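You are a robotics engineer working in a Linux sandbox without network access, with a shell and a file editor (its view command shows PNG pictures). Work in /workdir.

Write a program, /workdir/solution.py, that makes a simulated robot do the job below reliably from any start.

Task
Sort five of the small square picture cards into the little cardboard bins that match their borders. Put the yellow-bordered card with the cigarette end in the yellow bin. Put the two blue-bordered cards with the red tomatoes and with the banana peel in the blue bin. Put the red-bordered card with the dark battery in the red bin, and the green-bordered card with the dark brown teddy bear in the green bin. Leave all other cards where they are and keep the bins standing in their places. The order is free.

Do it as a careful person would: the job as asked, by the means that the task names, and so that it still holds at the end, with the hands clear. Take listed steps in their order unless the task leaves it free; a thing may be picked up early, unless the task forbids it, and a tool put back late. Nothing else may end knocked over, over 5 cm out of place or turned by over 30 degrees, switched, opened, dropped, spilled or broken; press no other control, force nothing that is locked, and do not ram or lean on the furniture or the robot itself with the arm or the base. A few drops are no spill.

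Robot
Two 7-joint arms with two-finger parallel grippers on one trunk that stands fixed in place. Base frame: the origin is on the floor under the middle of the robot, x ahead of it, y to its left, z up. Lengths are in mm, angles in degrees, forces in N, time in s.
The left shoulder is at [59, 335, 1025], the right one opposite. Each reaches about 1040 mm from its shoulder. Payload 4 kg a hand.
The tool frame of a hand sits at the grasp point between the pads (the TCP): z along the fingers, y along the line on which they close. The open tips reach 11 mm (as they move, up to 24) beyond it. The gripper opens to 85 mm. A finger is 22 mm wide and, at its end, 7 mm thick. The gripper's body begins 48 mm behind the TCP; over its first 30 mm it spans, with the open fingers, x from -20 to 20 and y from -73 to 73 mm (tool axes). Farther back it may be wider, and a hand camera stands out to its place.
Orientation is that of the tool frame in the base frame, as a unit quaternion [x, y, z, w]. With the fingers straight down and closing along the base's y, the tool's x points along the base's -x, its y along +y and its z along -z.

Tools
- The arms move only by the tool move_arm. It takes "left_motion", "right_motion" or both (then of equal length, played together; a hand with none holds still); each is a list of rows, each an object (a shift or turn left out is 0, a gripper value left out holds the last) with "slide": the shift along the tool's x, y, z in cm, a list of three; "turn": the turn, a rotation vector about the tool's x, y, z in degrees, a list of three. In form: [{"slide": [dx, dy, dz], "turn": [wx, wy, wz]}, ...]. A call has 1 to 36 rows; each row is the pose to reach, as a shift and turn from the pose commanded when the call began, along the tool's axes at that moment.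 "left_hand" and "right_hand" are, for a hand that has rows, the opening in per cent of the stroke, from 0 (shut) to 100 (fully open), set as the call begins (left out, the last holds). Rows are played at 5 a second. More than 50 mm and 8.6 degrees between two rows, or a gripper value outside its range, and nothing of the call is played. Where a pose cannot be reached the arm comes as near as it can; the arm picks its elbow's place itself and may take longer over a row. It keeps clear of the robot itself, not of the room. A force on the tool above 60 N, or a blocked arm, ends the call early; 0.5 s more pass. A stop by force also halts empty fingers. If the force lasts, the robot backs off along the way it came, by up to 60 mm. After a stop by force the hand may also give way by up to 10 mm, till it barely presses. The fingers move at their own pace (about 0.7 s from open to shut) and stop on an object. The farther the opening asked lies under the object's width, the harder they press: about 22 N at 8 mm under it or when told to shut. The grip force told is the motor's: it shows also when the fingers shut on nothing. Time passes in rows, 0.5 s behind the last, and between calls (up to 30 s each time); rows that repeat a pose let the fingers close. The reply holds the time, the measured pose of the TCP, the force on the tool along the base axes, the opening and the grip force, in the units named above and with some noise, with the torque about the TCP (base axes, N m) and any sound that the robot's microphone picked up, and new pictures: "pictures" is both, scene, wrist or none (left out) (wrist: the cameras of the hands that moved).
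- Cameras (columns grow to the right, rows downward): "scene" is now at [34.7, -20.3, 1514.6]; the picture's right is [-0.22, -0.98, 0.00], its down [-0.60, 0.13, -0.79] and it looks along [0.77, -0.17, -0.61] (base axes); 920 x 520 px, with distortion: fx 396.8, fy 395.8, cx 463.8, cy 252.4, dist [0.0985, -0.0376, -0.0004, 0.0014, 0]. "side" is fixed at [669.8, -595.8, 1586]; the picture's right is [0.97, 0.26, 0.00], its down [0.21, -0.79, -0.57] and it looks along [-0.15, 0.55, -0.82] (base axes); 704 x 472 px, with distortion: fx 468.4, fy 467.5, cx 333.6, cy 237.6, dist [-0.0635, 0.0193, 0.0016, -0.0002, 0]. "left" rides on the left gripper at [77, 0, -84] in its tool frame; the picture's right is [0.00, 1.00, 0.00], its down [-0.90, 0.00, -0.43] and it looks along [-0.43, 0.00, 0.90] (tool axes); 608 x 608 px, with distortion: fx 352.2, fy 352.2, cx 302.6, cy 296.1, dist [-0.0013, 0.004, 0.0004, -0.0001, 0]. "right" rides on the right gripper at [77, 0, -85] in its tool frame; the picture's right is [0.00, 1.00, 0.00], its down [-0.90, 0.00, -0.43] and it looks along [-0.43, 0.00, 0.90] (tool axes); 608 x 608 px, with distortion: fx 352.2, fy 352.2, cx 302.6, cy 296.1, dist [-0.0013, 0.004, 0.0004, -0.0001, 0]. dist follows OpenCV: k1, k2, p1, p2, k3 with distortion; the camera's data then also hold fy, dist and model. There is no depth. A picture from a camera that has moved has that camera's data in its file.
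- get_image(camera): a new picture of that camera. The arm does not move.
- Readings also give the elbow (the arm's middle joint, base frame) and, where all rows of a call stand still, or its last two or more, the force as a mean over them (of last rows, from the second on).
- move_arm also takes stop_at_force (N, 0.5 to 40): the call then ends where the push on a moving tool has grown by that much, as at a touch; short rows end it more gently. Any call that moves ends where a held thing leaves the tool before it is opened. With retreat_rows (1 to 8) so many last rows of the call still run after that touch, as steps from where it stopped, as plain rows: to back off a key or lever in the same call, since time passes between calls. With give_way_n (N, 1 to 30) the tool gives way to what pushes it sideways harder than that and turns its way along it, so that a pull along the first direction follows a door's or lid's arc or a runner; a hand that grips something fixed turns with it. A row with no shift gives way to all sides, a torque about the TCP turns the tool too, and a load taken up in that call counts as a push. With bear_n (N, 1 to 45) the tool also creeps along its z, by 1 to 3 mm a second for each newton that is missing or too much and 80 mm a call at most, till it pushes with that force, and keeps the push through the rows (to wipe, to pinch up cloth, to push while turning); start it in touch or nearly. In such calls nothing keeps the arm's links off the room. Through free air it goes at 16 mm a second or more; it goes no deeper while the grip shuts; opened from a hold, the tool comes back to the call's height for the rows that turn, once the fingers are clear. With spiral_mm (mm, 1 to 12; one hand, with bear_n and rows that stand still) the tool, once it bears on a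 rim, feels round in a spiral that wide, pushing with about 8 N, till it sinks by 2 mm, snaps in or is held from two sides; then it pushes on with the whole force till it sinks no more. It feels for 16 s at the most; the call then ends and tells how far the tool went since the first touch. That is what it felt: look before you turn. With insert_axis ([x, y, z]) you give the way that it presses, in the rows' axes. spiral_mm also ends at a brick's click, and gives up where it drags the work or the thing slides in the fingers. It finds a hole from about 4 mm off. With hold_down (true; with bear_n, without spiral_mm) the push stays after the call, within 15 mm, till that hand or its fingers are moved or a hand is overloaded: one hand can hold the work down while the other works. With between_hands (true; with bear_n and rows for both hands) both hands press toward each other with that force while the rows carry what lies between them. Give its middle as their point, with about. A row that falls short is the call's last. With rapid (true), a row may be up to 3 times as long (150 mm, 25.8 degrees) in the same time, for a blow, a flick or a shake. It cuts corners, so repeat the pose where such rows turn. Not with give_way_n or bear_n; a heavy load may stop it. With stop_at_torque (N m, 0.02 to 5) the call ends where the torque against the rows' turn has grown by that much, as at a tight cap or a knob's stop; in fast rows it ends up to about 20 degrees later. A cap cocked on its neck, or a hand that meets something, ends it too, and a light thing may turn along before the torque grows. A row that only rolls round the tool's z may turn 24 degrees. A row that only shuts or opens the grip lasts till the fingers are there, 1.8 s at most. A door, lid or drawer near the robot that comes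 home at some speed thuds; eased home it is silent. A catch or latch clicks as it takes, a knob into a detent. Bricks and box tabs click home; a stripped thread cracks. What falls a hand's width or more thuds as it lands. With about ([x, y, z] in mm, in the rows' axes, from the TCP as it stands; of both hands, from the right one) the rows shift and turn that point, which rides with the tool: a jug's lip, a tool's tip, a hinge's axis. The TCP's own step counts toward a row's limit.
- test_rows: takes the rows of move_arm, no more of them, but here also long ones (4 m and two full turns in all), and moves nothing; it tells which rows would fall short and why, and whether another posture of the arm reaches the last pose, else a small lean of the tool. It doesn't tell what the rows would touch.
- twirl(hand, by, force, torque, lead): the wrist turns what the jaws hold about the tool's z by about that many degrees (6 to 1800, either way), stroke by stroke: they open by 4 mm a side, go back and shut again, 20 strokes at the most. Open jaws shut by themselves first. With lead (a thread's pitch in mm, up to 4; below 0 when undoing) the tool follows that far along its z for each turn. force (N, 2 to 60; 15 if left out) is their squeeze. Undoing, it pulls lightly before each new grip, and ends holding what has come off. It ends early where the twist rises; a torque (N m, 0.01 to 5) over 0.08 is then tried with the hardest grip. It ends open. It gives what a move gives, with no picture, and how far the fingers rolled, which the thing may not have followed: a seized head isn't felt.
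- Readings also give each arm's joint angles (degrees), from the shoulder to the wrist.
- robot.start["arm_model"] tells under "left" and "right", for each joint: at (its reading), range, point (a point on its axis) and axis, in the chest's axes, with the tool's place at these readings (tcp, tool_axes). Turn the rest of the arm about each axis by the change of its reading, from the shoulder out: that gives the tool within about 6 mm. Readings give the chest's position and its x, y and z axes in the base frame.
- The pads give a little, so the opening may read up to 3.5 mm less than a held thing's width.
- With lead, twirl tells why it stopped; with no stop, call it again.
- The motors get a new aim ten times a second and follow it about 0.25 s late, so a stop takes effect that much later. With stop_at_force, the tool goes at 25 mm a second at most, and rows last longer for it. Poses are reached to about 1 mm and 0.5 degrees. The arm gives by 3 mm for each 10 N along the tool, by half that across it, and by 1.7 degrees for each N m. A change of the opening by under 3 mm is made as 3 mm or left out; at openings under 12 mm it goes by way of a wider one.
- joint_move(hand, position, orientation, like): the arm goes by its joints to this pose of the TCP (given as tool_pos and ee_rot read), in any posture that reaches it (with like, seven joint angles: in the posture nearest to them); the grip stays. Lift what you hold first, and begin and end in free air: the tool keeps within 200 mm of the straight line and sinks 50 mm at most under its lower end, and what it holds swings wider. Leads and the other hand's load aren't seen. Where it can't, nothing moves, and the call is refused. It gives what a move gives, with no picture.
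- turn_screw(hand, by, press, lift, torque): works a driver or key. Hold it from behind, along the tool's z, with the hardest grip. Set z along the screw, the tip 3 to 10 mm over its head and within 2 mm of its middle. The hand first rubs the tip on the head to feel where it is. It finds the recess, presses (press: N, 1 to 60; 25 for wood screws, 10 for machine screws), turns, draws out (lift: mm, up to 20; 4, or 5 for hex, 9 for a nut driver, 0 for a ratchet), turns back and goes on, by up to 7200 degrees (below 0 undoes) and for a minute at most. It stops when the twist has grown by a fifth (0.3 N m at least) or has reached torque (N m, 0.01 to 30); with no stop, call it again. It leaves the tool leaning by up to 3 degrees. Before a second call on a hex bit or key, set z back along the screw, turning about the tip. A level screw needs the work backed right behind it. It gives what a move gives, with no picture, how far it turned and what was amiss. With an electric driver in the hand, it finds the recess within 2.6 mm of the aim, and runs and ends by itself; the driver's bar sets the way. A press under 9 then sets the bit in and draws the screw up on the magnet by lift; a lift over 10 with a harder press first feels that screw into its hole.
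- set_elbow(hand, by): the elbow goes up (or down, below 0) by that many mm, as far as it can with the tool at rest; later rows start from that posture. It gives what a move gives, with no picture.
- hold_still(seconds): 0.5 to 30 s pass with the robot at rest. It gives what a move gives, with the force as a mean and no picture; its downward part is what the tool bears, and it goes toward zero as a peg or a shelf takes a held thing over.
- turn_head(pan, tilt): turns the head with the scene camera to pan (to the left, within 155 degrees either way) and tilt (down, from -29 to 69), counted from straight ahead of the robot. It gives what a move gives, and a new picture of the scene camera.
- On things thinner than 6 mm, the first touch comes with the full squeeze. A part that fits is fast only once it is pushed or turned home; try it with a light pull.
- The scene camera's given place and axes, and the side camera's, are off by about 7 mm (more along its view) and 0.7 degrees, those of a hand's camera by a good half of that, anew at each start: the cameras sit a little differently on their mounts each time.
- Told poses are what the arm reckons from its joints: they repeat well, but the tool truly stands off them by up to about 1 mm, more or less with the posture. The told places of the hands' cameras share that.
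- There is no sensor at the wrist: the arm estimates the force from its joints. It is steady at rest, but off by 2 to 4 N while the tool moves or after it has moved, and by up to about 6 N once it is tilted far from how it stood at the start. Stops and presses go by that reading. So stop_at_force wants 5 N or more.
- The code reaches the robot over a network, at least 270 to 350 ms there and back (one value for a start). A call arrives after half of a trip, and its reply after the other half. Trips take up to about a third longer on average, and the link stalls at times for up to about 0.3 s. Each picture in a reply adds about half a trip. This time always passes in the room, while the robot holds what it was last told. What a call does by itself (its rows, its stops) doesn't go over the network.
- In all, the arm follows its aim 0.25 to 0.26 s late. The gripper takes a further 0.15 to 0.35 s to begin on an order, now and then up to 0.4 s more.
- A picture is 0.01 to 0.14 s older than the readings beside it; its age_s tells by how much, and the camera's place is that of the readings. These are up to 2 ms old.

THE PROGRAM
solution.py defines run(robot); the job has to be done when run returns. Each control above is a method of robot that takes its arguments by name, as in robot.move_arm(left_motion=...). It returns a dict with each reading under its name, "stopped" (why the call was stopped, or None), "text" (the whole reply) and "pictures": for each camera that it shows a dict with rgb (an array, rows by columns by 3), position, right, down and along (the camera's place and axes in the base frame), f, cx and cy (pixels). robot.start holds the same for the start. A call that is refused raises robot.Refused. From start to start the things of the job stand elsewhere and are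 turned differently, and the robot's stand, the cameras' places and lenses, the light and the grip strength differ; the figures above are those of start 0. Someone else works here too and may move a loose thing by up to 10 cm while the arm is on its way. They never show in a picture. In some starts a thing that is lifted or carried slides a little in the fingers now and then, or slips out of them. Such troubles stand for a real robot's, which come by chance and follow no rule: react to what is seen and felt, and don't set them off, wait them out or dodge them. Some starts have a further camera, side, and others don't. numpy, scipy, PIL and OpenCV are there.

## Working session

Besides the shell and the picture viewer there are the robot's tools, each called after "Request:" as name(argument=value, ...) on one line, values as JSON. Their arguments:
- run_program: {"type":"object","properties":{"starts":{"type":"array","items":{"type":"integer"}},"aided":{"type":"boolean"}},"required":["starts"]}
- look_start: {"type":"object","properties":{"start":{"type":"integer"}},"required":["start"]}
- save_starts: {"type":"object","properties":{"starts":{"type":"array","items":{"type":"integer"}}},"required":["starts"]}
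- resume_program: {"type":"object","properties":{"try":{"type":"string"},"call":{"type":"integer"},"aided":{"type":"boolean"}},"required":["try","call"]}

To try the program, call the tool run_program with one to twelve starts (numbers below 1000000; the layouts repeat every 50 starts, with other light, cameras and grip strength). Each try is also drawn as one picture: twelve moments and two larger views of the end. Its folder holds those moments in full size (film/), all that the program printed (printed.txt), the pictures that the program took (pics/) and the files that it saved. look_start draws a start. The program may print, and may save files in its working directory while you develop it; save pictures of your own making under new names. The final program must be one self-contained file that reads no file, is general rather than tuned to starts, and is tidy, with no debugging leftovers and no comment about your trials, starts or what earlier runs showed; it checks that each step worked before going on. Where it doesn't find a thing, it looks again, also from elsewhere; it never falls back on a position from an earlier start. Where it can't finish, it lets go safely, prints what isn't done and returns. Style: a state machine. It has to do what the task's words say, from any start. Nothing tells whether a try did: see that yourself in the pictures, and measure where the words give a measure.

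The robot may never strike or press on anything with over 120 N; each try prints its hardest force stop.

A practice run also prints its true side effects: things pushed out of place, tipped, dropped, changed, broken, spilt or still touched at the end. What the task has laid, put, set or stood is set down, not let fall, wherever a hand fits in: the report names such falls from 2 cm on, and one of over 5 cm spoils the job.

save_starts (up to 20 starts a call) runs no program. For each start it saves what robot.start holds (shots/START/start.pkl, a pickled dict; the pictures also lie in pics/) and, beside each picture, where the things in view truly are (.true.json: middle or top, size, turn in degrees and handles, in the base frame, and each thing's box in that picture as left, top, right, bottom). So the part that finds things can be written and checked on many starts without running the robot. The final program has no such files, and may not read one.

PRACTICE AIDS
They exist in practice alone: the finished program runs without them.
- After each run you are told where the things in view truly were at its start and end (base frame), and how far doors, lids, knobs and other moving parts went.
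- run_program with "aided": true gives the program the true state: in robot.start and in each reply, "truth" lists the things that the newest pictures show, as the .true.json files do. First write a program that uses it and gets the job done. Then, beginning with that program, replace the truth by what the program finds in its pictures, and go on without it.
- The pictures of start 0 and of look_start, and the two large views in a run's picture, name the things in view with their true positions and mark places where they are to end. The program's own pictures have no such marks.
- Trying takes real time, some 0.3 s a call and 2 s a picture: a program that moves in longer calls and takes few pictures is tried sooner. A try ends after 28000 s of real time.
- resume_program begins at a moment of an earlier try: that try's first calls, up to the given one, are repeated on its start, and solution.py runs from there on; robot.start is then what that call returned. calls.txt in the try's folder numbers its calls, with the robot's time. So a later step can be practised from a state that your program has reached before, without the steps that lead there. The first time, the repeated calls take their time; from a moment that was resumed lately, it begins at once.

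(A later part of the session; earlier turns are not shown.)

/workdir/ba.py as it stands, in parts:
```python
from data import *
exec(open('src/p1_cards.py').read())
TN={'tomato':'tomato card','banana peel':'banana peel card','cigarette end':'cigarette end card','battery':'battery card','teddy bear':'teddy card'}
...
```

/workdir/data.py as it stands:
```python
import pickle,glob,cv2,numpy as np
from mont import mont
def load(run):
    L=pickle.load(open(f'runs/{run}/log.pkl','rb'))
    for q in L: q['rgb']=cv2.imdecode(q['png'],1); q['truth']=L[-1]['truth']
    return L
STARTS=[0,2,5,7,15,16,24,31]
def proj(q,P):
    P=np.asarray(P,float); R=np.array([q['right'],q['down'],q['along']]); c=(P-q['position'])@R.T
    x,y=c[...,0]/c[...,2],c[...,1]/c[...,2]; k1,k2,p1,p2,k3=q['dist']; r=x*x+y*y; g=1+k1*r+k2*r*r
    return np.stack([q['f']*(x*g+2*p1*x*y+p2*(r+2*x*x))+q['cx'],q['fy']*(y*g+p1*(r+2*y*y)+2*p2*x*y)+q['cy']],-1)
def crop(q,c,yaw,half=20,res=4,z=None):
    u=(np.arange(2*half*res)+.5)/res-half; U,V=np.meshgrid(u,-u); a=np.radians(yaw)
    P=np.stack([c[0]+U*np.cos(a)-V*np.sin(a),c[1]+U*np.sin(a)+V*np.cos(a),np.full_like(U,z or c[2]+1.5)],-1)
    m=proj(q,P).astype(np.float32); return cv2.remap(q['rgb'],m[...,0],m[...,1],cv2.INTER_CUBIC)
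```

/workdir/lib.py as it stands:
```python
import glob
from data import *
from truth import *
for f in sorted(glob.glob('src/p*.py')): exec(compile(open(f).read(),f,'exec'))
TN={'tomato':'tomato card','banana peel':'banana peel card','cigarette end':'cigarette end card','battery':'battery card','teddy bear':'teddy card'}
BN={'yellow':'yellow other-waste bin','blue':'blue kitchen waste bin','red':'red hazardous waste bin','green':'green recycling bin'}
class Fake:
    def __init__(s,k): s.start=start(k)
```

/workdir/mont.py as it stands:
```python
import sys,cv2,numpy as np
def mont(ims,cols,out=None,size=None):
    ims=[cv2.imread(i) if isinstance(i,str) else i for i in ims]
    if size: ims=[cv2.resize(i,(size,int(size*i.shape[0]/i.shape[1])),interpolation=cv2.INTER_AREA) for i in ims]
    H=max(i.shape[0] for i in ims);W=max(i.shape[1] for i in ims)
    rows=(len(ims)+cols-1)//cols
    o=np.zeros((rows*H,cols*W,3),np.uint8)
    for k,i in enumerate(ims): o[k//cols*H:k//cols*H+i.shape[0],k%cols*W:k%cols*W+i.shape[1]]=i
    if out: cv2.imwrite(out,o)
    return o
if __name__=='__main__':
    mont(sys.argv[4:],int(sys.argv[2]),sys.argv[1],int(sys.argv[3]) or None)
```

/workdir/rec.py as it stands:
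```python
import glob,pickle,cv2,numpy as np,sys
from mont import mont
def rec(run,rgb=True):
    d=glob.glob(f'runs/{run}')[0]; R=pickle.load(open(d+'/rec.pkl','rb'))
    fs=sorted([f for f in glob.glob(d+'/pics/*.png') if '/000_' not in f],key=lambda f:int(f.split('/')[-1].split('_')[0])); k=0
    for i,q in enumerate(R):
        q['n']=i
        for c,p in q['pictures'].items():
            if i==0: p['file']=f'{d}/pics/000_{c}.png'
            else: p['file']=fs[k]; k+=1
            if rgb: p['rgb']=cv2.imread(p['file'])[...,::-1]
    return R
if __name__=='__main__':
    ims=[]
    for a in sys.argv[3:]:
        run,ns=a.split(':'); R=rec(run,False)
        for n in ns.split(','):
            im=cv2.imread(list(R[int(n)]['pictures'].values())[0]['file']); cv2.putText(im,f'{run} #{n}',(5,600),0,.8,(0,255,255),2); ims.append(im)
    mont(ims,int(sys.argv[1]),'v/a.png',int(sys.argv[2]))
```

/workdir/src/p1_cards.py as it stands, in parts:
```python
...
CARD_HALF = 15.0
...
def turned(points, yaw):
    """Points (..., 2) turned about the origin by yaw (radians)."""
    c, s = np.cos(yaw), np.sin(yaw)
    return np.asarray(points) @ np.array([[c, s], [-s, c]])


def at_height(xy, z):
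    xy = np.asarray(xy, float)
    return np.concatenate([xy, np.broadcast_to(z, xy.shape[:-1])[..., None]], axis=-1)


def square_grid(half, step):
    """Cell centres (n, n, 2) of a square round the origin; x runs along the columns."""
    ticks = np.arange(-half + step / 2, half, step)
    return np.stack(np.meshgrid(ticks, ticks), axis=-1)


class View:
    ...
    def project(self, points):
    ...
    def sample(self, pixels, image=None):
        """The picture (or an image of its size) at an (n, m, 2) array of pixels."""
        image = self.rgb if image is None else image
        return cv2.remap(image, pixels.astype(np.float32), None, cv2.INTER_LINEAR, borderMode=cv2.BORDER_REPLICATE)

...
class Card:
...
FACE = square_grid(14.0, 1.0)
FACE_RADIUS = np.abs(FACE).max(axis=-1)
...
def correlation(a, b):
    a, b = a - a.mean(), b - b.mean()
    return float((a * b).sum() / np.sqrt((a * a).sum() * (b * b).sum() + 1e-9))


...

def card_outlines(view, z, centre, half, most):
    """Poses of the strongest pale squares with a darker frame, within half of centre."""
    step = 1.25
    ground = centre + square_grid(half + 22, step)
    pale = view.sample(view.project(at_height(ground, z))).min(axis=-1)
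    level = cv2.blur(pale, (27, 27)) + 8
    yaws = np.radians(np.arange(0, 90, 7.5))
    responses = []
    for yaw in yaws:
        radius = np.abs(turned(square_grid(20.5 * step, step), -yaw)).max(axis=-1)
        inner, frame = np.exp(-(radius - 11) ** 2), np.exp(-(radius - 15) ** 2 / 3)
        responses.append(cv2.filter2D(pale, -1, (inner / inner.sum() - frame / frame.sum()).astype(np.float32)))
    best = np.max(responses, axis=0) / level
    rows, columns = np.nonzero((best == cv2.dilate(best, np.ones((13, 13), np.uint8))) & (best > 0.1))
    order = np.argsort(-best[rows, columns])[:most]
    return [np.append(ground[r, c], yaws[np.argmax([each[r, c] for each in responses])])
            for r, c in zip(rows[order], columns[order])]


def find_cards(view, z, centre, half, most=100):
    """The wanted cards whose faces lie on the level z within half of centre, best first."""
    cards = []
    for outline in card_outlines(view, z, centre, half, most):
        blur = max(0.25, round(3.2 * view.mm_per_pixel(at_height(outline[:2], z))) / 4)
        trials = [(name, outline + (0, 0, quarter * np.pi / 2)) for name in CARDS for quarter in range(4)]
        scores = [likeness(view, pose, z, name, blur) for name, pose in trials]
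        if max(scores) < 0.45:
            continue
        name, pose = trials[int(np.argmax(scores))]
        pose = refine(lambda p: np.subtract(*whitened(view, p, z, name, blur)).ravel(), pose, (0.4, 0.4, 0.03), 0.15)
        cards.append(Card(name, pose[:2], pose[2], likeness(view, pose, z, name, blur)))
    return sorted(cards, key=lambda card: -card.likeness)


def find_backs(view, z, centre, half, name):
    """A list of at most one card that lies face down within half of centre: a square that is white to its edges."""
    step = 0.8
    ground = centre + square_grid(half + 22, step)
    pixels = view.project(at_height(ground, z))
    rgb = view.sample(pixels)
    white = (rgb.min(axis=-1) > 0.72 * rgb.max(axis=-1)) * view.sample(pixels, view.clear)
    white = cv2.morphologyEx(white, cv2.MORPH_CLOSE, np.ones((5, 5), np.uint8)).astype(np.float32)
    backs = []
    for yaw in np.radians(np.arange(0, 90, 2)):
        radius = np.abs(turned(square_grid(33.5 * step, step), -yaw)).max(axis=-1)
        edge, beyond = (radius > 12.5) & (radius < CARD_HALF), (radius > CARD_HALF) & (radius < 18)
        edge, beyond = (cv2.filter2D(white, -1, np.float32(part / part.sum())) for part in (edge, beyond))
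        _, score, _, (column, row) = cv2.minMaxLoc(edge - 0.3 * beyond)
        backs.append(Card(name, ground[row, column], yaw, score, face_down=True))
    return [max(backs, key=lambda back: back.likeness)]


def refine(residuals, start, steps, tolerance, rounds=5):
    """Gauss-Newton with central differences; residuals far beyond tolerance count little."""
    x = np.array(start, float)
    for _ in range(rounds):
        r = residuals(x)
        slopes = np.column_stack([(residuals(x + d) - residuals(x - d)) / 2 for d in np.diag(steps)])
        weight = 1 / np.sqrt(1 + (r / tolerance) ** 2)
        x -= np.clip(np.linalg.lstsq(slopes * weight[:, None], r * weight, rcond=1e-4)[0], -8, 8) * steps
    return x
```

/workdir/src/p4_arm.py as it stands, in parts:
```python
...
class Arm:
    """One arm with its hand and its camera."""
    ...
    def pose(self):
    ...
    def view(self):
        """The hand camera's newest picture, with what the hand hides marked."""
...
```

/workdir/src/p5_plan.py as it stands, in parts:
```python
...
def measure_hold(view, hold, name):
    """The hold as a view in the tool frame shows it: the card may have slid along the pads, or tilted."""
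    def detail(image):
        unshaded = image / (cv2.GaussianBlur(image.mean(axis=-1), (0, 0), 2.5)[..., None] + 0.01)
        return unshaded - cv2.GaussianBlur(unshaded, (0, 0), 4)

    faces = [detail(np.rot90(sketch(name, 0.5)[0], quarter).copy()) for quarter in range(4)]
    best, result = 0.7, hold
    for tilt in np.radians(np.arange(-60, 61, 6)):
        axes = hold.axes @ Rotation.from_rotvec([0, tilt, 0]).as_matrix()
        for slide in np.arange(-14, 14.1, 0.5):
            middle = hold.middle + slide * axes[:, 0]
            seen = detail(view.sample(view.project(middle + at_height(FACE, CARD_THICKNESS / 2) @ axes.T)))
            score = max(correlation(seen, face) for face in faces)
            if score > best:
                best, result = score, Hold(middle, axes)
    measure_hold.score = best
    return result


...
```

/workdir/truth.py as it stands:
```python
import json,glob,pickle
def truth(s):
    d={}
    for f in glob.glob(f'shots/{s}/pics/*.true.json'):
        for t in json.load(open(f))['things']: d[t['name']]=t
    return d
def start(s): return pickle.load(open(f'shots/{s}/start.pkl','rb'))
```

```bash
cd /workdir && python - <<'E'
import re
p='src/p5_plan.py'; s=open(p).read()
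s=s.replace("score = max(correlation(seen, face) for face in faces)\n","score = max(correlation(seen, face) for face in faces) - 0.15 * abs(tilt)\n")
s=s.replace("    measure_hold.score = best\n","")
open(p,'w').write(s)
E
cat > t12.py <<'E'
from lib import *
from rec import rec
import sys,time,glob
for pat in sys.argv[1:]:
 for d in sorted(glob.glob('runs/'+pat)):
  run=d[5:]; R=rec(run)
  class F: start=R[0]
  out=[]
  for q in R[1:]:
    if q['state'][0] in('VERIFY','APPROACH','SEARCH') and q['pictures']:
        a=Arm(F,q['args']['side']); a.reply=q; a.mount=q['args']['mount']; n=q['state'][1]; t=q['TR'][TN[n]]
        t0=time.time(); b=find_backs(a.view(),762.7,np.array(t['centre'][:2]),100,n)[0]
        out.append(f"{q['n']}:{b.likeness:.2f}")
        if b.likeness>.7: print(run,q['n'],q['state'],b.xy.round(1),round(np.degrees(b.yaw)),round(b.likeness,2),t['centre'],t.get('yaw'),t.get('tilt'),round(time.time()-t0,2))
  print(run,' '.join(out))
E
python t12.py '007_*' '009_*'
```

```text
007_start1 9 ('APPROACH', 'cigarette end') [ 687.2 -172.8] 10 0.94 [688.0, -172.0, 761.0] -169.0 0 0.59
007_start1 20 ('VERIFY', 'cigarette end') [566.2 -83.2] 0 0.8 [643.0, -24.0, 763.0] -63.0 0 0.58
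007_start1 34 ('APPROACH', 'banana peel') [565.8 215. ] 0 0.78 [629.0, 307.0, 761.0] -92.0 0 0.56
007_start1 59 ('APPROACH', 'teddy bear') [ 616.2 -299.8] 4 0.94 [617.0, -299.0, 761.0] 4.0 0 0.41
007_start1 70 ('VERIFY', 'teddy bear') [ 914.2 -385.6] 0 0.86 [835.0, -388.0, 763.0] -26.0 0 0.37
007_start1 9:0.94 20:0.80 22:0.50 33:0.54 34:0.78 45:0.60 47:0.54 58:0.45 59:0.94 70:0.86
007_start2 8 ('APPROACH', 'cigarette end') [618.8  96.2] 28 0.97 [618.0, 97.0, 761.0] -63.0 0 0.5
007_start2 18 ('SEARCH', 'cigarette end') [864.8  84.8] 0 0.79 [752.0, 92.0, 763.0] -27.0 0 0.5
007_start2 44 ('APPROACH', 'battery') [ 517.4 -230.2] 0 0.81 [603.0, -179.0, 761.0] -73.0 0 0.51
007_start2 56 ('APPROACH', 'teddy bear') [673.8  14.6] 70 0.93 [673.0, 13.0, 761.0] 162.0 0 0.5
007_start2 67 ('VERIFY', 'teddy bear') [ 517.8 -324. ] 0 0.83 [613.0, -344.0, 763.0] 85.0 0 0.38
007_start2 8:0.97 18:0.79 19:0.41 30:0.40 31:0.62 42:0.41 44:0.81 55:0.39 56:0.93 67:0.83
007_start3 13 ('SEARCH', 'cigarette end') [697.   76.6] 2 0.93 [693.0, 79.0, 761.0] -177.0 0 0.36
007_start3 14 ('SEARCH', 'cigarette end') [696.2  79. ] 6 0.91 [693.0, 79.0, 761.0] -177.0 0 0.37
007_start3 16 ('SEARCH', 'cigarette end') [617.   52.6] 0 0.76 [693.0, 79.0, 761.0] -177.0 0 0.38
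007_start3 17 ('SEARCH', 'cigarette end') [695.4  78.2] 2 0.91 [693.0, 79.0, 761.0] -177.0 0 0.36
007_start3 18 ('SEARCH', 'cigarette end') [694.6  78.2] 2 0.89 [693.0, 79.0, 761.0] -177.0 0 0.36
007_start3 32 ('SEARCH', 'tomato') [918.4 382.2] 86 0.83 [840.0, 287.0, 761.0] 175.0 0 0.36
007_start3 35 ('SEARCH', 'tomato') [919.2 383.8] 0 0.83 [840.0, 287.0, 761.0] 175.0 0 0.37
007_start3 45 ('SEARCH', 'banana peel') [569.4 316.4] 0 0.92 [691.0, 338.0, 761.0] 54.0 0 0.35
007_start3 46 ('SEARCH', 'banana peel') [572.6 400.4] 0 0.79 [691.0, 338.0, 761.0] 54.0 0 0.37
007_start3 48 ('SEARCH', 'banana peel') [569.4 216.4] 0 0.86 [691.0, 338.0, 761.0] 54.0 0 0.36
007_start3 49 ('SEARCH', 'banana peel') [569.4 360.4] 0 0.83 [691.0, 338.0, 761.0] 54.0 0 0.36
007_start3 52 ('SEARCH', 'battery') [528.8 -64.4] 68 0.8 [616.0, 54.0, 761.0] 96.0 0 0.35
007_start3 54 ('SEARCH', 'battery') [566.4 118.8] 4 0.84 [616.0, 54.0, 761.0] 96.0 0 0.36
007_start3 55 ('SEARCH', 'battery') [696.8  76.4] 2 0.93 [616.0, 54.0, 761.0] 96.0 0 0.36
007_start3 56 ('SEARCH', 'battery') [696.8  78. ] 2 0.91 [616.0, 54.0, 761.0] 96.0 0 0.43
007_start3 58 ('SEARCH', 'battery') [619.2  52.4] 6 0.88 [616.0, 54.0, 761.0] 96.0 0 0.37
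007_start3 59 ('SEARCH', 'battery') [694.4  77.2] 2 0.91 [616.0, 54.0, 761.0] 96.0 0 0.35
007_start3 60 ('SEARCH', 'battery') [696.   77.2] 2 0.89 [616.0, 54.0, 761.0] 96.0 0 0.35
007_start3 61 ('SEARCH', 'battery') [566.4 135.6] 0 0.79 [616.0, 54.0, 761.0] 96.0 0 0.36
007_start3 62 ('SEARCH', 'battery') [565.6  77.2] 22 0.79 [616.0, 54.0, 761.0] 96.0 0 0.35
007_start3 63 ('SEARCH', 'battery') [494.4 175.6] 0 0.78 [616.0, 54.0, 761.0] 96.0 0 0.36
007_start3 66 ('SEARCH', 'teddy bear') [ 752.6 -428.6] 4 0.91 [751.0, -427.0, 761.0] 4.0 0 0.36
007_start3 67 ('SEARCH', 'teddy bear') [ 752.6 -428.6] 4 0.96 [751.0, -427.0, 761.0] 4.0 0 0.37
007_start3 70 ('SEARCH', 'teddy bear') [ 750.2 -428.6] 4 0.94 [751.0, -427.0, 761.0] 4.0 0 0.36
007_start3 80 ('SEARCH', 'teddy bear') [ 751.8 -429.4] 4 0.93 [751.0, -427.0, 761.0] 4.0 0 0.42
007_start3 81 ('SEARCH', 'teddy bear') [ 752.6 -427.8] 4 0.97 [751.0, -427.0, 761.0] 4.0 0 0.55
007_start3 84 ('SEARCH', 'teddy bear') [ 751.  -427.8] 4 0.96 [751.0, -427.0, 761.0] 4.0 0 0.43
007_start3 94 ('SEARCH', 'battery') [523.2 -65.2] 68 0.8 [616.0, 54.0, 761.0] 96.0 0 0.36
007_start3 96 ('SEARCH', 'battery') [566.4 117.2] 0 0.84 [616.0, 54.0, 761.0] 96.0 0 0.5
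007_start3 97 ('SEARCH', 'battery') [696.   76.4] 2 0.93 [616.0, 54.0, 761.0] 96.0 0 0.47
007_start3 98 ('SEARCH', 'battery') [696.8  78. ] 2 0.91 [616.0, 54.0, 761.0] 96.0 0 0.37
007_start3 100 ('SEARCH', 'battery') [618.4  51.6] 4 0.81 [616.0, 54.0, 761.0] 96.0 0 0.37
007_start3 101 ('SEARCH', 'battery') [694.4  78. ] 2 0.92 [616.0, 54.0, 761.0] 96.0 0 0.38
007_start3 102 ('SEARCH', 'battery') [695.2  78. ] 2 0.9 [616.0, 54.0, 761.0] 96.0 0 0.43
007_start3 103 ('SEARCH', 'battery') [565.6 135.6] 0 0.79 [616.0, 54.0, 761.0] 96.0 0 0.46
007_start3 104 ('SEARCH', 'battery') [569.6  83.6] 0 0.79 [616.0, 54.0, 761.0] 96.0 0 0.44
007_start3 115 ('SEARCH', 'banana peel') [569.4 316.4] 0 0.88 [691.0, 338.0, 761.0] 54.0 0 0.41
007_start3 116 ('SEARCH', 'banana peel') [573.4 402.8] 0 0.79 [691.0, 338.0, 761.0] 54.0 0 0.5
007_start3 118 ('SEARCH', 'banana peel') [569.4 448.4] 0 0.71 [691.0, 338.0, 761.0] 54.0 0 0.49
007_start3 119 ('SEARCH', 'banana peel') [569.4 238.8] 0 0.87 [691.0, 338.0, 761.0] 54.0 0 0.39
007_start3 130 ('SEARCH', 'tomato') [918.4 384.6] 0 0.83 [840.0, 287.0, 761.0] 175.0 0 0.42
007_start3 133 ('SEARCH', 'tomato') [918.4 384.6] 0 0.84 [840.0, 287.0, 761.0] 175.0 0 0.53
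007_start3 139 ('SEARCH', 'cigarette end') [695.4  75.8] 2 0.93 [693.0, 79.0, 761.0] -177.0 0 0.37
007_start3 140 ('SEARCH', 'cigarette end') [697.   78.2] 2 0.91 [693.0, 79.0, 761.0] -177.0 0 0.38
007_start3 142 ('SEARCH', 'cigarette end') [617.8  52.6] 86 0.72 [693.0, 79.0, 761.0] -177.0 0 0.36
007_start3 143 ('SEARCH', 'cigarette end') [695.4  78.2] 2 0.91 [693.0, 79.0, 761.0] -177.0 0 0.37
007_start3 144 ('SEARCH', 'cigarette end') [695.4  79. ] 2 0.9 [693.0, 79.0, 761.0] -177.0 0 0.38
007_start3 9:0.00 10:0.00 11:0.00 12:0.57 13:0.93 14:0.91 16:0.76 17:0.91 18:0.89 19:0.52 20:0.61 21:0.47 23:0.00 24:0.00 25:0.00 26:0.00 27:0.00 28:0.00 30:0.00 31:0.42 32:0.83 33:0.00 34:0.42 35:0.83 37:0.00 38:0.00 39:0.00 40:0.00 41:0.00 42:0.00 44:0.57 45:0.92 46:0.79 47:0.57 48:0.86 49:0.83 51:0.00 52:0.80 53:0.00 54:0.84 55:0.93 56:0.91 58:0.88 59:0.91 60:0.89 61:0.79 62:0.79 63:0.78 65:0.00 66:0.91 67:0.96 68:0.00 69:0.58 70:0.94 72:0.00 73:0.00 74:0.00 75:0.00 76:0.00 77:0.00 79:0.00 80:0.93 81:0.97 82:0.00 83:0.57 84:0.96 86:0.00 87:0.00 88:0.00 89:0.00 90:0.00 91:0.00 93:0.00 94:0.80 95:0.00 96:0.84 97:0.93 98:0.91 100:0.81 101:0.92 102:0.90 103:0.79 104:0.79 105:0.58 107:0.00 108:0.00 109:0.00 110:0.00 111:0.00 112:0.00 114:0.55 115:0.88 116:0.79 117:0.57 118:0.71 119:0.87 121:0.00 122:0.00 123:0.00 124:0.00 125:0.00 126:0.00 128:0.00 129:0.42 130:0.83 131:0.00 132:0.42 133:0.84 135:0.00 136:0.00 137:0.00 138:0.52 139:0.93 140:0.91 142:0.72 143:0.91 144:0.90 145:0.53 146:0.62 147:0.46
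007_start4 8 ('APPROACH', 'cigarette end') [842.2 119.4] 36 0.91 [843.0, 121.0, 761.0] 124.0 0 0.55
007_start4 19 ('VERIFY', 'cigarette end') [571.  304.6] 44 0.8 [667.0, 183.0, 763.0] 171.0 0 0.46
007_start4 54 ('APPROACH', 'battery') [690.4   0.8] 18 0.88 [692.0, 0.0, 761.0] 112.0 0 0.35
007_start4 66 ('APPROACH', 'teddy bear') [ 853.4 -432.2] 80 0.93 [855.0, -433.0, 761.0] 169.0 0 0.36
007_start4 73 ('SEARCH', 'teddy bear') [ 853.4 -431.2] 80 0.92 [855.0, -432.0, 761.0] 169.0 0 0.37
007_start4 74 ('APPROACH', 'teddy bear') [ 853.4 -431.2] 80 0.91 [855.0, -432.0, 761.0] 169.0 0 0.39
007_start4 85 ('VERIFY', 'teddy bear') [ 615.2 -237.4] 0 0.78 [688.0, -287.0, 763.0] -105.0 0 0.37
007_start4 8:0.91 19:0.80 21:0.00 22:0.00 23:0.00 24:0.00 25:0.00 26:0.00 27:0.00 29:0.32 30:0.49 31:0.49 32:0.41 33:0.19 34:0.42 35:0.42 36:0.42 40:0.41 41:0.41 52:0.50 54:0.88 65:0.35 66:0.93 73:0.92 74:0.91 85:0.78 87:0.60 98:0.53
007_start5 16 ('SEARCH', 'cigarette end') [916.4  94.4] 0 0.84 [826.0, 168.0, 761.0] 179.0 0 0.36
007_start5 17 ('APPROACH', 'cigarette end') [827.6 168. ] 2 0.91 [826.0, 168.0, 761.0] 179.0 0 0.41
007_start5 28 ('VERIFY', 'cigarette end') [916.6 -31.8] 0 0.8 [843.0, -103.0, 763.0] 176.0 0 0.37
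007_start5 30 ('APPROACH', 'tomato') [917.4 331. ] 4 0.79 [851.0, 247.0, 761.0] 142.0 0 0.41
007_start5 35 ('APPROACH', 'tomato') [913.4 319. ] 0 0.79 [851.0, 247.0, 761.0] 142.0 0 0.48
007_start5 46 ('VERIFY', 'tomato') [934.2 334.8] 0 0.83 [843.0, 386.0, 763.0] 48.0 0 0.46
007_start5 47 ('APPROACH', 'banana peel') [565.6 111.4] 0 0.78 [640.0, 233.0, 761.0] -167.0 0 0.38
007_start5 58 ('VERIFY', 'banana peel') [934.4 334. ] 4 0.84 [844.0, 382.0, 766.0] 138.0 0 0.37
007_start5 67 ('SEARCH', 'battery') [748.6 -87.2] 74 0.73 [747.0, -88.0, 761.0] 76.0 0 0.37
007_start5 82 ('APPROACH', 'teddy bear') [ 702.6 -392.6] 68 0.93 [701.0, -391.0, 761.0] -21.0 0 0.38
007_start5 9:0.00 10:0.00 11:0.00 12:0.00 13:0.00 14:0.00 15:0.00 16:0.84 17:0.91 28:0.80 30:0.79 35:0.79 46:0.83 47:0.78 58:0.84 60:0.57 67:0.73 68:0.56 75:0.59 82:0.93 93:0.40 94:0.63 105:0.42
007_start6 8 ('APPROACH', 'cigarette end') [ 743.8 -112. ] 62 0.95 [743.0, -112.0, 761.0] -28.0 0 0.57
007_start6 16 ('SEARCH', 'cigarette end') [750.6 175. ] 70 0.84 [753.0, 175.0, 812.0] -30.0 12 0.59
007_start6 17 ('SEARCH', 'cigarette end') [746.6 176.6] 60 0.83 [753.0, 175.0, 812.0] -30.0 12 0.59
007_start6 18 ('SEARCH', 'cigarette end') [761.8 181.4] 62 0.83 [753.0, 175.0, 812.0] -30.0 12 0.59
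007_start6 19 ('SEARCH', 'cigarette end') [731.4 181.4] 70 0.84 [753.0, 175.0, 812.0] -30.0 12 0.58
007_start6 21 ('SEARCH', 'cigarette end') [735.4 139.8] 68 0.83 [753.0, 175.0, 812.0] -30.0 12 0.57
007_start6 35 ('APPROACH', 'tomato') [567.4 357.4] 0 0.78 [633.0, 387.0, 761.0] -152.0 0 0.57
007_start6 41 ('SEARCH', 'tomato') [566.2 373. ] 0 0.78 [635.0, 381.0, 761.0] -150.0 0 0.58
007_start6 42 ('APPROACH', 'tomato') [567.  259.4] 0 0.78 [635.0, 381.0, 761.0] -150.0 0 0.57
007_start6 57 ('APPROACH', 'banana peel') [745.8 159.4] 62 0.83 [789.0, 261.0, 761.0] -106.0 0 0.58
007_start6 68 ('VERIFY', 'banana peel') [926.4 432.2] 0 0.81 [848.0, 353.0, 763.0] -17.0 0 0.59
007_start6 81 ('VERIFY', 'battery') [ 911. -161.] 0 0.82 [815.0, -45.0, 763.0] 6.0 0 0.59
007_start6 82 ('APPROACH', 'teddy bear') [719.6 -41.2] 82 0.93 [722.0, -42.0, 761.0] 171.0 0 0.58
007_start6 103 ('SEARCH', 'tomato') [840.6 360. ] 34 0.89 [839.0, 360.0, 766.0] -56.0 180 0.57
007_start6 104 ('SEARCH', 'tomato') [839.8 360.8] 32 0.89 [839.0, 360.0, 766.0] -56.0 180 0.57
007_start6 105 ('SEARCH', 'tomato') [839.8 360. ] 34 0.87 [839.0, 360.0, 766.0] -56.0 180 0.56
007_start6 107 ('SEARCH', 'tomato') [920.6 348.8] 62 0.8 [839.0, 360.0, 766.0] -56.0 180 0.5
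007_start6 108 ('SEARCH', 'tomato') [915.8 363.2] 0 0.81 [839.0, 360.0, 766.0] -56.0 180 0.52
007_start6 122 ('SEARCH', 'cigarette end') [750.6 177.4] 60 0.84 [753.0, 175.0, 812.0] -30.0 12 0.38
007_start6 123 ('SEARCH', 'cigarette end') [748.2 176.6] 60 0.83 [753.0, 175.0, 812.0] -30.0 12 0.38
007_start6 124 ('SEARCH', 'cigarette end') [763.4 183. ] 56 0.83 [753.0, 175.0, 812.0] -30.0 12 0.42
007_start6 125 ('SEARCH', 'cigarette end') [733.  181.4] 70 0.84 [753.0, 175.0, 812.0] -30.0 12 0.38
007_start6 127 ('SEARCH', 'cigarette end') [734.6 139. ] 70 0.83 [753.0, 175.0, 812.0] -30.0 12 0.35
007_start6 141 ('SEARCH', 'tomato') [839.8 360.8] 32 0.89 [839.0, 360.0, 766.0] -56.0 180 0.54
007_start6 142 ('SEARCH', 'tomato') [839. 360.] 34 0.89 [839.0, 360.0, 766.0] -56.0 180 0.54
007_start6 143 ('SEARCH', 'tomato') [839. 360.] 34 0.87 [839.0, 360.0, 766.0] -56.0 180 0.54
007_start6 145 ('SEARCH', 'tomato') [920.6 348.8] 62 0.8 [839.0, 360.0, 766.0] -56.0 180 0.39
007_start6 146 ('SEARCH', 'tomato') [916.6 361.6] 0 0.8 [839.0, 360.0, 766.0] -56.0 180 0.36
007_start6 8:0.95 16:0.84 17:0.83 18:0.83 19:0.84 20:0.00 21:0.83 22:0.32 23:0.41 24:0.48 25:0.00 27:0.00 28:0.00 29:0.00 30:0.00 31:0.00 32:0.00 33:0.00 35:0.78 41:0.78 42:0.78 49:0.55 50:0.59 57:0.83 68:0.81 70:0.40 81:0.82 82:0.93 93:0.41 95:0.40 103:0.89 104:0.89 105:0.87 106:0.45 107:0.80 108:0.81 109:0.00 110:0.00 111:0.00 112:0.04 114:0.00 115:0.00 116:0.00 117:0.00 118:0.00 119:0.00 120:0.00 122:0.84 123:0.83 124:0.83 125:0.84 126:0.00 127:0.83 128:0.31 129:0.13 130:0.45 131:0.00 133:0.00 134:0.00 135:0.00 136:0.00 137:0.00 138:0.00 139:0.00 141:0.89 142:0.89 143:0.87 144:0.52 145:0.80 146:0.80 147:0.00 148:0.00 149:0.00 150:0.00 152:0.00 153:0.00 154:0.00 155:0.00 156:0.00 157:0.00 158:0.00
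009_start3 8 ('APPROACH', 'cigarette end') [696.2  79. ] 2 0.95 [693.0, 79.0, 761.0] -177.0 0 0.36
009_start3 19 ('VERIFY', 'cigarette end') [567.4 -44. ] 0 0.82 [685.0, -100.0, 763.0] -114.0 0 0.35
009_start3 21 ('APPROACH', 'tomato') [917.6 384.6] 0 0.84 [840.0, 287.0, 761.0] 175.0 0 0.35
009_start3 32 ('VERIFY', 'tomato') [917.2 384.8] 0 0.84 [798.0, 376.0, 763.0] 160.0 0 0.35
009_start3 33 ('APPROACH', 'banana peel') [569.4 449.2] 0 0.78 [691.0, 338.0, 761.0] 54.0 0 0.37
009_start3 44 ('VERIFY', 'banana peel') [915.8 384.6] 0 0.84 [799.0, 371.0, 766.0] 77.0 0 0.37
009_start3 45 ('APPROACH', 'battery') [568.  119.6] 0 0.8 [616.0, 54.0, 761.0] 96.0 0 0.35
009_start3 58 ('APPROACH', 'teddy bear') [ 751.  -428.6] 4 0.85 [751.0, -427.0, 761.0] 4.0 0 0.36
009_start3 69 ('VERIFY', 'teddy bear') [ 915.  -217.8] 0 0.8 [799.0, -273.0, 763.0] 49.0 0 0.36
009_start3 8:0.95 19:0.82 21:0.84 32:0.84 33:0.78 44:0.84 45:0.80 56:0.60 58:0.85 69:0.80
009_start6 9 ('APPROACH', 'cigarette end') [ 743.8 -112. ] 62 0.95 [743.0, -112.0, 761.0] -28.0 0 0.38
009_start6 16 ('VERIFY', 'cigarette end') [719.8 114.8] 28 0.94 [719.0, 114.0, 761.0] -63.0 0 0.36
009_start6 17 ('APPROACH', 'cigarette end') [719.8 114.8] 28 0.94 [719.0, 114.0, 761.0] -63.0 0 0.5
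009_start6 21 ('VERIFY', 'cigarette end') [712.  196.8] 32 0.93 [712.0, 196.0, 761.0] -58.0 0 0.44
009_start6 22 ('APPROACH', 'cigarette end') [712.  195.2] 32 0.94 [712.0, 196.0, 761.0] -58.0 0 0.36
009_start6 33 ('VERIFY', 'cigarette end') [914.6  95.6] 0 0.87 [793.0, 166.0, 763.0] -168.0 0 0.36
009_start6 34 ('APPROACH', 'tomato') [566.6 295. ] 0 0.83 [633.0, 387.0, 761.0] -152.0 0 0.37
009_start6 41 ('VERIFY', 'tomato') [566.6 313.4] 0 0.81 [633.0, 387.0, 761.0] -151.0 0 0.37
009_start6 42 ('APPROACH', 'tomato') [566.6 295. ] 0 0.82 [633.0, 387.0, 761.0] -151.0 0 0.35
009_start6 53 ('VERIFY', 'tomato') [915.2 421.4] 0 0.79 [844.0, 355.0, 763.0] -101.0 0 0.37
009_start6 65 ('VERIFY', 'banana peel') [915.4 429.6] 84 0.79 [845.0, 356.0, 766.0] -11.0 0 0.37
009_start6 77 ('VERIFY', 'battery') [ 911.4 -161.4] 0 0.82 [813.0, -43.0, 763.0] 6.0 0 0.38
009_start6 78 ('APPROACH', 'teddy bear') [719.6 -41.2] 82 0.94 [722.0, -42.0, 761.0] 171.0 0 0.41
009_start6 9:0.95 16:0.94 17:0.94 21:0.93 22:0.94 33:0.87 34:0.83 41:0.81 42:0.82 53:0.79 54:0.56 65:0.79 67:0.40 77:0.82 78:0.94 89:0.41
009_start7 9 ('APPROACH', 'cigarette end') [890.2 138.4] 76 0.93 [891.0, 140.0, 761.0] 165.0 0 0.57
009_start7 15 ('VERIFY', 'cigarette end') [912.4 131.2] 76 0.94 [914.0, 132.0, 761.0] 164.0 0 0.57
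009_start7 16 ('APPROACH', 'cigarette end') [913.2 131.2] 76 0.93 [914.0, 132.0, 761.0] 164.0 0 0.56
009_start7 28 ('APPROACH', 'tomato') [615.4 245. ] 0 0.8 [673.0, 137.0, 761.0] 34.0 0 0.57
009_start7 40 ('APPROACH', 'banana peel') [615.4 391.2] 0 0.78 [645.0, 300.0, 761.0] -159.0 0 0.53
009_start7 53 ('APPROACH', 'battery') [ 902.4 -255.2] 4 0.83 [900.0, -256.0, 761.0] 9.0 0 0.35
009_start7 65 ('APPROACH', 'teddy bear') [ 862.6 -438.2] 28 0.9 [861.0, -439.0, 761.0] 28.0 0 0.37
009_start7 9:0.93 15:0.94 16:0.93 27:0.43 28:0.80 39:0.48 40:0.78 51:0.47 53:0.83 64:0.38 65:0.90 76:0.39
009_start8 9 ('APPROACH', 'cigarette end') [751. -76.] 58 0.94 [751.0, -76.0, 761.0] 57.0 0 0.38
009_start8 20 ('VERIFY', 'cigarette end') [963.6 -16. ] 0 0.87 [842.0, 44.0, 763.0] 60.0 0 0.38
009_start8 21 ('APPROACH', 'tomato') [617.2 111.4] 0 0.81 [706.0, 173.0, 761.0] 172.0 0 0.36
009_start8 32 ('VERIFY', 'tomato') [714.4  84.8] 0 0.77 [836.0, 204.0, 763.0] 127.0 0 0.38
009_start8 33 ('APPROACH', 'banana peel') [617.4 102.2] 0 0.8 [723.0, 87.0, 761.0] 93.0 0 0.4
009_start8 62 ('VERIFY', 'battery') [965.4  19. ] 0 0.8 [875.0, -69.0, 763.0] -9.0 0 0.51
009_start8 63 ('APPROACH', 'teddy bear') [ 735.6 -374.8] 80 0.93 [734.0, -374.0, 761.0] 170.0 0 0.48
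009_start8 80 ('VERIFY', 'teddy bear') [ 966.  -385.8] 0 0.85 [878.0, -385.0, 763.0] 129.0 0 0.43
009_start8 9:0.94 20:0.87 21:0.81 32:0.77 33:0.80 37:0.42 38:0.42 49:0.48 51:0.41 62:0.80 63:0.93 80:0.85
```

```bash
cd /workdir && python - <<'E'
import cv2,numpy as np
from rec import rec
from mont import mont
R=rec('007_start6',False)
f=lambda n:cv2.imread(list(R[n]['pictures'].values())[0]['file'])
mont([cv2.imread('runs/005_start0/pics/073_right.png'),f(103),f(16)],3,'v/a.png',608)
E
```

```text
(no output)
```

View /workdir/v/a.png

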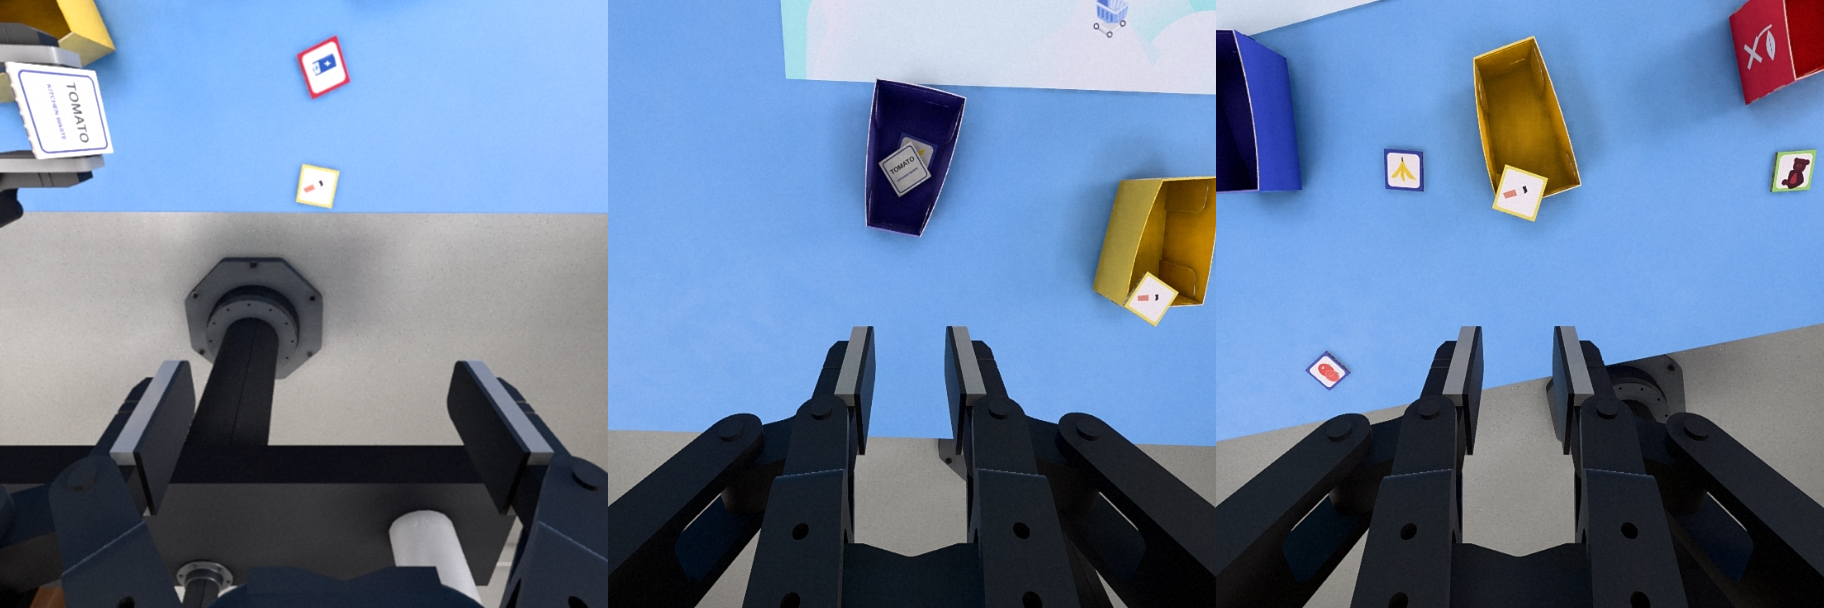

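```bash
cd /workdir && cat truth.py data.py | head -60; python - <<'E'
import json,glob,collections
c=collections.Counter()
for k in range(40):
    names=set()
    for f in glob.glob(f'shots/{k}/**/*.true.json',recursive=True):
        t=json.load(open(f)); t=t['things'] if isinstance(t,dict) else t
        names|={x['name'] for x in t}
    c.update(names)
print(c)
E
```

```text
import json,glob,pickle
def truth(s):
    d={}
    for f in glob.glob(f'shots/{s}/pics/*.true.json'):
        for t in json.load(open(f))['things']: d[t['name']]=t
    return d
def start(s): return pickle.load(open(f'shots/{s}/start.pkl','rb'))
import pickle,glob,cv2,numpy as np
from mont import mont
def load(run):
    L=pickle.load(open(f'runs/{run}/log.pkl','rb'))
    for q in L: q['rgb']=cv2.imdecode(q['png'],1); q['truth']=L[-1]['truth']
    return L
STARTS=[0,2,5,7,15,16,24,31]
def proj(q,P):
    P=np.asarray(P,float); R=np.array([q['right'],q['down'],q['along']]); c=(P-q['position'])@R.T
    x,y=c[...,0]/c[...,2],c[...,1]/c[...,2]; k1,k2,p1,p2,k3=q['dist']; r=x*x+y*y; g=1+k1*r+k2*r*r
    return np.stack([q['f']*(x*g+2*p1*x*y+p2*(r+2*x*x))+q['cx'],q['fy']*(y*g+p1*(r+2*y*y)+2*p2*x*y)+q['cy']],-1)
def crop(q,c,yaw,half=20,res=4,z=None):
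    u=(np.arange(2*half*res)+.5)/res-half; U,V=np.meshgrid(u,-u); a=np.radians(yaw)
    P=np.stack([c[0]+U*np.cos(a)-V*np.sin(a),c[1]+U*np.sin(a)+V*np.cos(a),np.full_like(U,z or c[2]+1.5)],-1)
    m=proj(q,P).astype(np.float32); return cv2.remap(q['rgb'],m[...,0],m[...,1],cv2.INTER_CUBIC)
Counter({'yellow other-waste bin': 40, 'cigarette end card': 40, 'red hazardous waste bin': 40, 'battery card': 40, 'teddy card': 40, 'tomato card': 40, 'green recycling bin': 40, 'banana peel card': 40, 'blue kitchen waste bin': 40})
```

View /workdir/start0/pics/000_side.png

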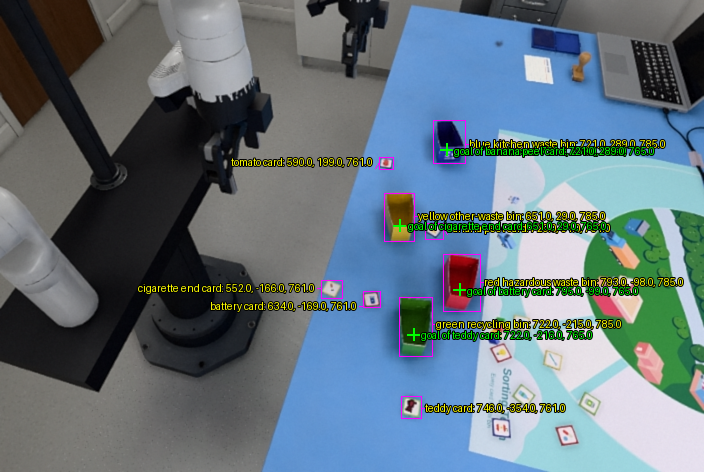

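```bash
cd /workdir && python - <<'E'
p='src/p1_cards.py'; s=open(p).read()
a=s.index('def find_backs'); b=s.index('def refine')
s=s[:a]+'''def colourfulness(view, pose, z):
    """How far the most coloured patch on the face seen at pose = (x, y, yaw) is from the face's own white."""
    seen = cv2.GaussianBlur(view.sample(view.project(at_height(pose[:2] + turned(FACE, pose[2]), z))), (0, 0), 1.2)
    seen = seen[FACE_RADIUS < 11]
    return np.ptp(seen / (np.percentile(seen, 85, axis=0) + 1), axis=-1).max()


def find_backs(view, z, centre, half, name):
    """The cards that lie face down within half of centre, given that name: white squares without a picture."""
    step = 0.8
    ground = centre + square_grid(half + 22, step)
    pixels = view.project(at_height(ground, z))
    rgb = view.sample(pixels)
    white = (rgb.min(axis=-1) > 0.72 * rgb.max(axis=-1)) * view.sample(pixels, view.clear)
    white = cv2.morphologyEx(white, cv2.MORPH_CLOSE, np.ones((5, 5), np.uint8)).astype(np.float32)

    def response(yaw):
        radius = np.abs(turned(square_grid(33.5 * step, step), -yaw)).max(axis=-1)
        edge, beyond = (radius > 12.5) & (radius < CARD_HALF), (radius > CARD_HALF) & (radius < 18)
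        return cv2.filter2D(white, -1, np.float32(edge / edge.sum() - 0.5 * beyond / beyond.sum()))

    return [Card(name, pose[:2], pose[2], score, face_down=True) for pose, score in peaks(ground, response, 2.0, 0.7)[:8]]


'''+s[b:]
a=s.index('def card_outlines'); b=s.index('def find_cards')
s=s[:a]+'''def peaks(ground, response, degrees, least):
    """The poses (x, y, yaw) at which a square filter's response(yaw) over the ground peaks, each with its height."""
    yaws = np.radians(np.arange(0, 90, degrees))
    responses = np.array([response(yaw) for yaw in yaws])
    best = responses.max(axis=0)
    rows, columns = np.nonzero((best == cv2.dilate(best, np.ones((13, 13), np.uint8))) & (best > least))
    found = [(np.append(ground[r, c], yaws[responses[:, r, c].argmax()]), best[r, c]) for r, c in zip(rows, columns)]
    return sorted(found, key=lambda peak: -peak[1])


def card_outlines(view, z, centre, half, most):
    """Poses of the strongest pale squares with a darker frame, within half of centre."""
    step = 1.25
    ground = centre + square_grid(half + 22, step)
    pale = view.sample(view.project(at_height(ground, z))).min(axis=-1)
    level = cv2.blur(pale, (27, 27)) + 8

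    def response(yaw):
        radius = np.abs(turned(square_grid(20.5 * step, step), -yaw)).max(axis=-1)
        inner, frame = np.exp(-(radius - 11) ** 2), np.exp(-(radius - 15) ** 2 / 3)
        return cv2.filter2D(pale, -1, np.float32(inner / inner.sum() - frame / frame.sum())) / level

    return [pose for pose, _ in peaks(ground, response, 7.5, 0.1)[:most]]


'''+s[b:]
open(p,'w').write(s)
E
cat > t12.py <<'E'
from lib import *
from rec import rec
import sys,time,glob,collections
D=collections.defaultdict(list)
for pat in sys.argv[1:]:
 for d in sorted(glob.glob('runs/'+pat)):
  run=d[5:]; R=rec(run)
  class F: start=R[0]
  for q in R[1:]:
    if q['state'][0] in('VERIFY','APPROACH','SEARCH','ALIGN') and q['pictures'] and not (run=='007_start3'):
        a=Arm(F,q['args']['side']); a.reply=q; a.mount=q['args']['mount']; n=q['state'][1]; t=q['TR'][TN[n]]
        v=a.view()
        for b in find_backs(v,762.7,np.array(t['centre'][:2]),100,n):
            near=[(k,u) for k,u in q['TR'].items() if 'card' in k and np.linalg.norm(b.xy-u['centre'][:2])<8]
            kind='other' if not near else ('BACK ' if near[0][1]['tilt']>150 else '')+near[0][0]
            D[kind].append((round(float(b.likeness),2),round(float(colourfulness(v,np.append(b.xy,b.yaw),762.7)),2),run[:3]+run[9:],q['n'])+(((b.xy-near[0][1]['centre'][:2]).round(1).tolist(),) if 'BACK' in kind else ()))
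for k,v in D.items():
    print(k,len(v),'best score',sorted(v,reverse=True)[:3],'least colour',sorted(v,key=lambda x:x[1])[:3]) if 'BACK' not in k else print(k,v)
E
python t12.py '007_*' '009_*'
```

```text
cigarette end card 43 best score [(0.94, 0.35, '0096', 11), (0.94, 0.26, '0072', 8), (0.93, 0.36, '0097', 18)] least colour [(0.93, 0.25, '0072', 10), (0.94, 0.26, '0072', 8), (0.93, 0.27, '0072', 10)]
other 86 best score [(0.78, 0.54, '0096', 33), (0.78, 0.15, '0098', 20), (0.78, 0.01, '0071', 9)] least colour [(0.73, 0.0, '0097', 65), (0.78, 0.0, '0098', 20), (0.78, 0.01, '0071', 9)]
teddy card 17 best score [(0.93, 0.41, '0096', 78), (0.92, 0.44, '0071', 59), (0.92, 0.43, '0076', 82)] least colour [(0.92, 0.41, '0076', 8), (0.91, 0.41, '0096', 9), (0.93, 0.41, '0096', 78)]
battery card 5 best score [(0.82, 0.46, '0074', 54), (0.77, 0.49, '0097', 53), (0.74, 0.51, '0093', 45)] least colour [(0.82, 0.46, '0074', 54), (0.71, 0.48, '0075', 67), (0.77, 0.49, '0097', 53)]
BACK tomato card [(0.82, 0.05, '0076', 103, [1.6, -0.0]), (0.82, 0.05, '0076', 104, [0.8, 0.8]), (0.79, 0.05, '0076', 105, [0.8, -0.0]), (0.81, 0.06, '0076', 141, [0.8, 0.8]), (0.82, 0.06, '0076', 142, [-0.0, -0.0]), (0.79, 0.05, '0076', 143, [-0.0, -0.0])]
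```

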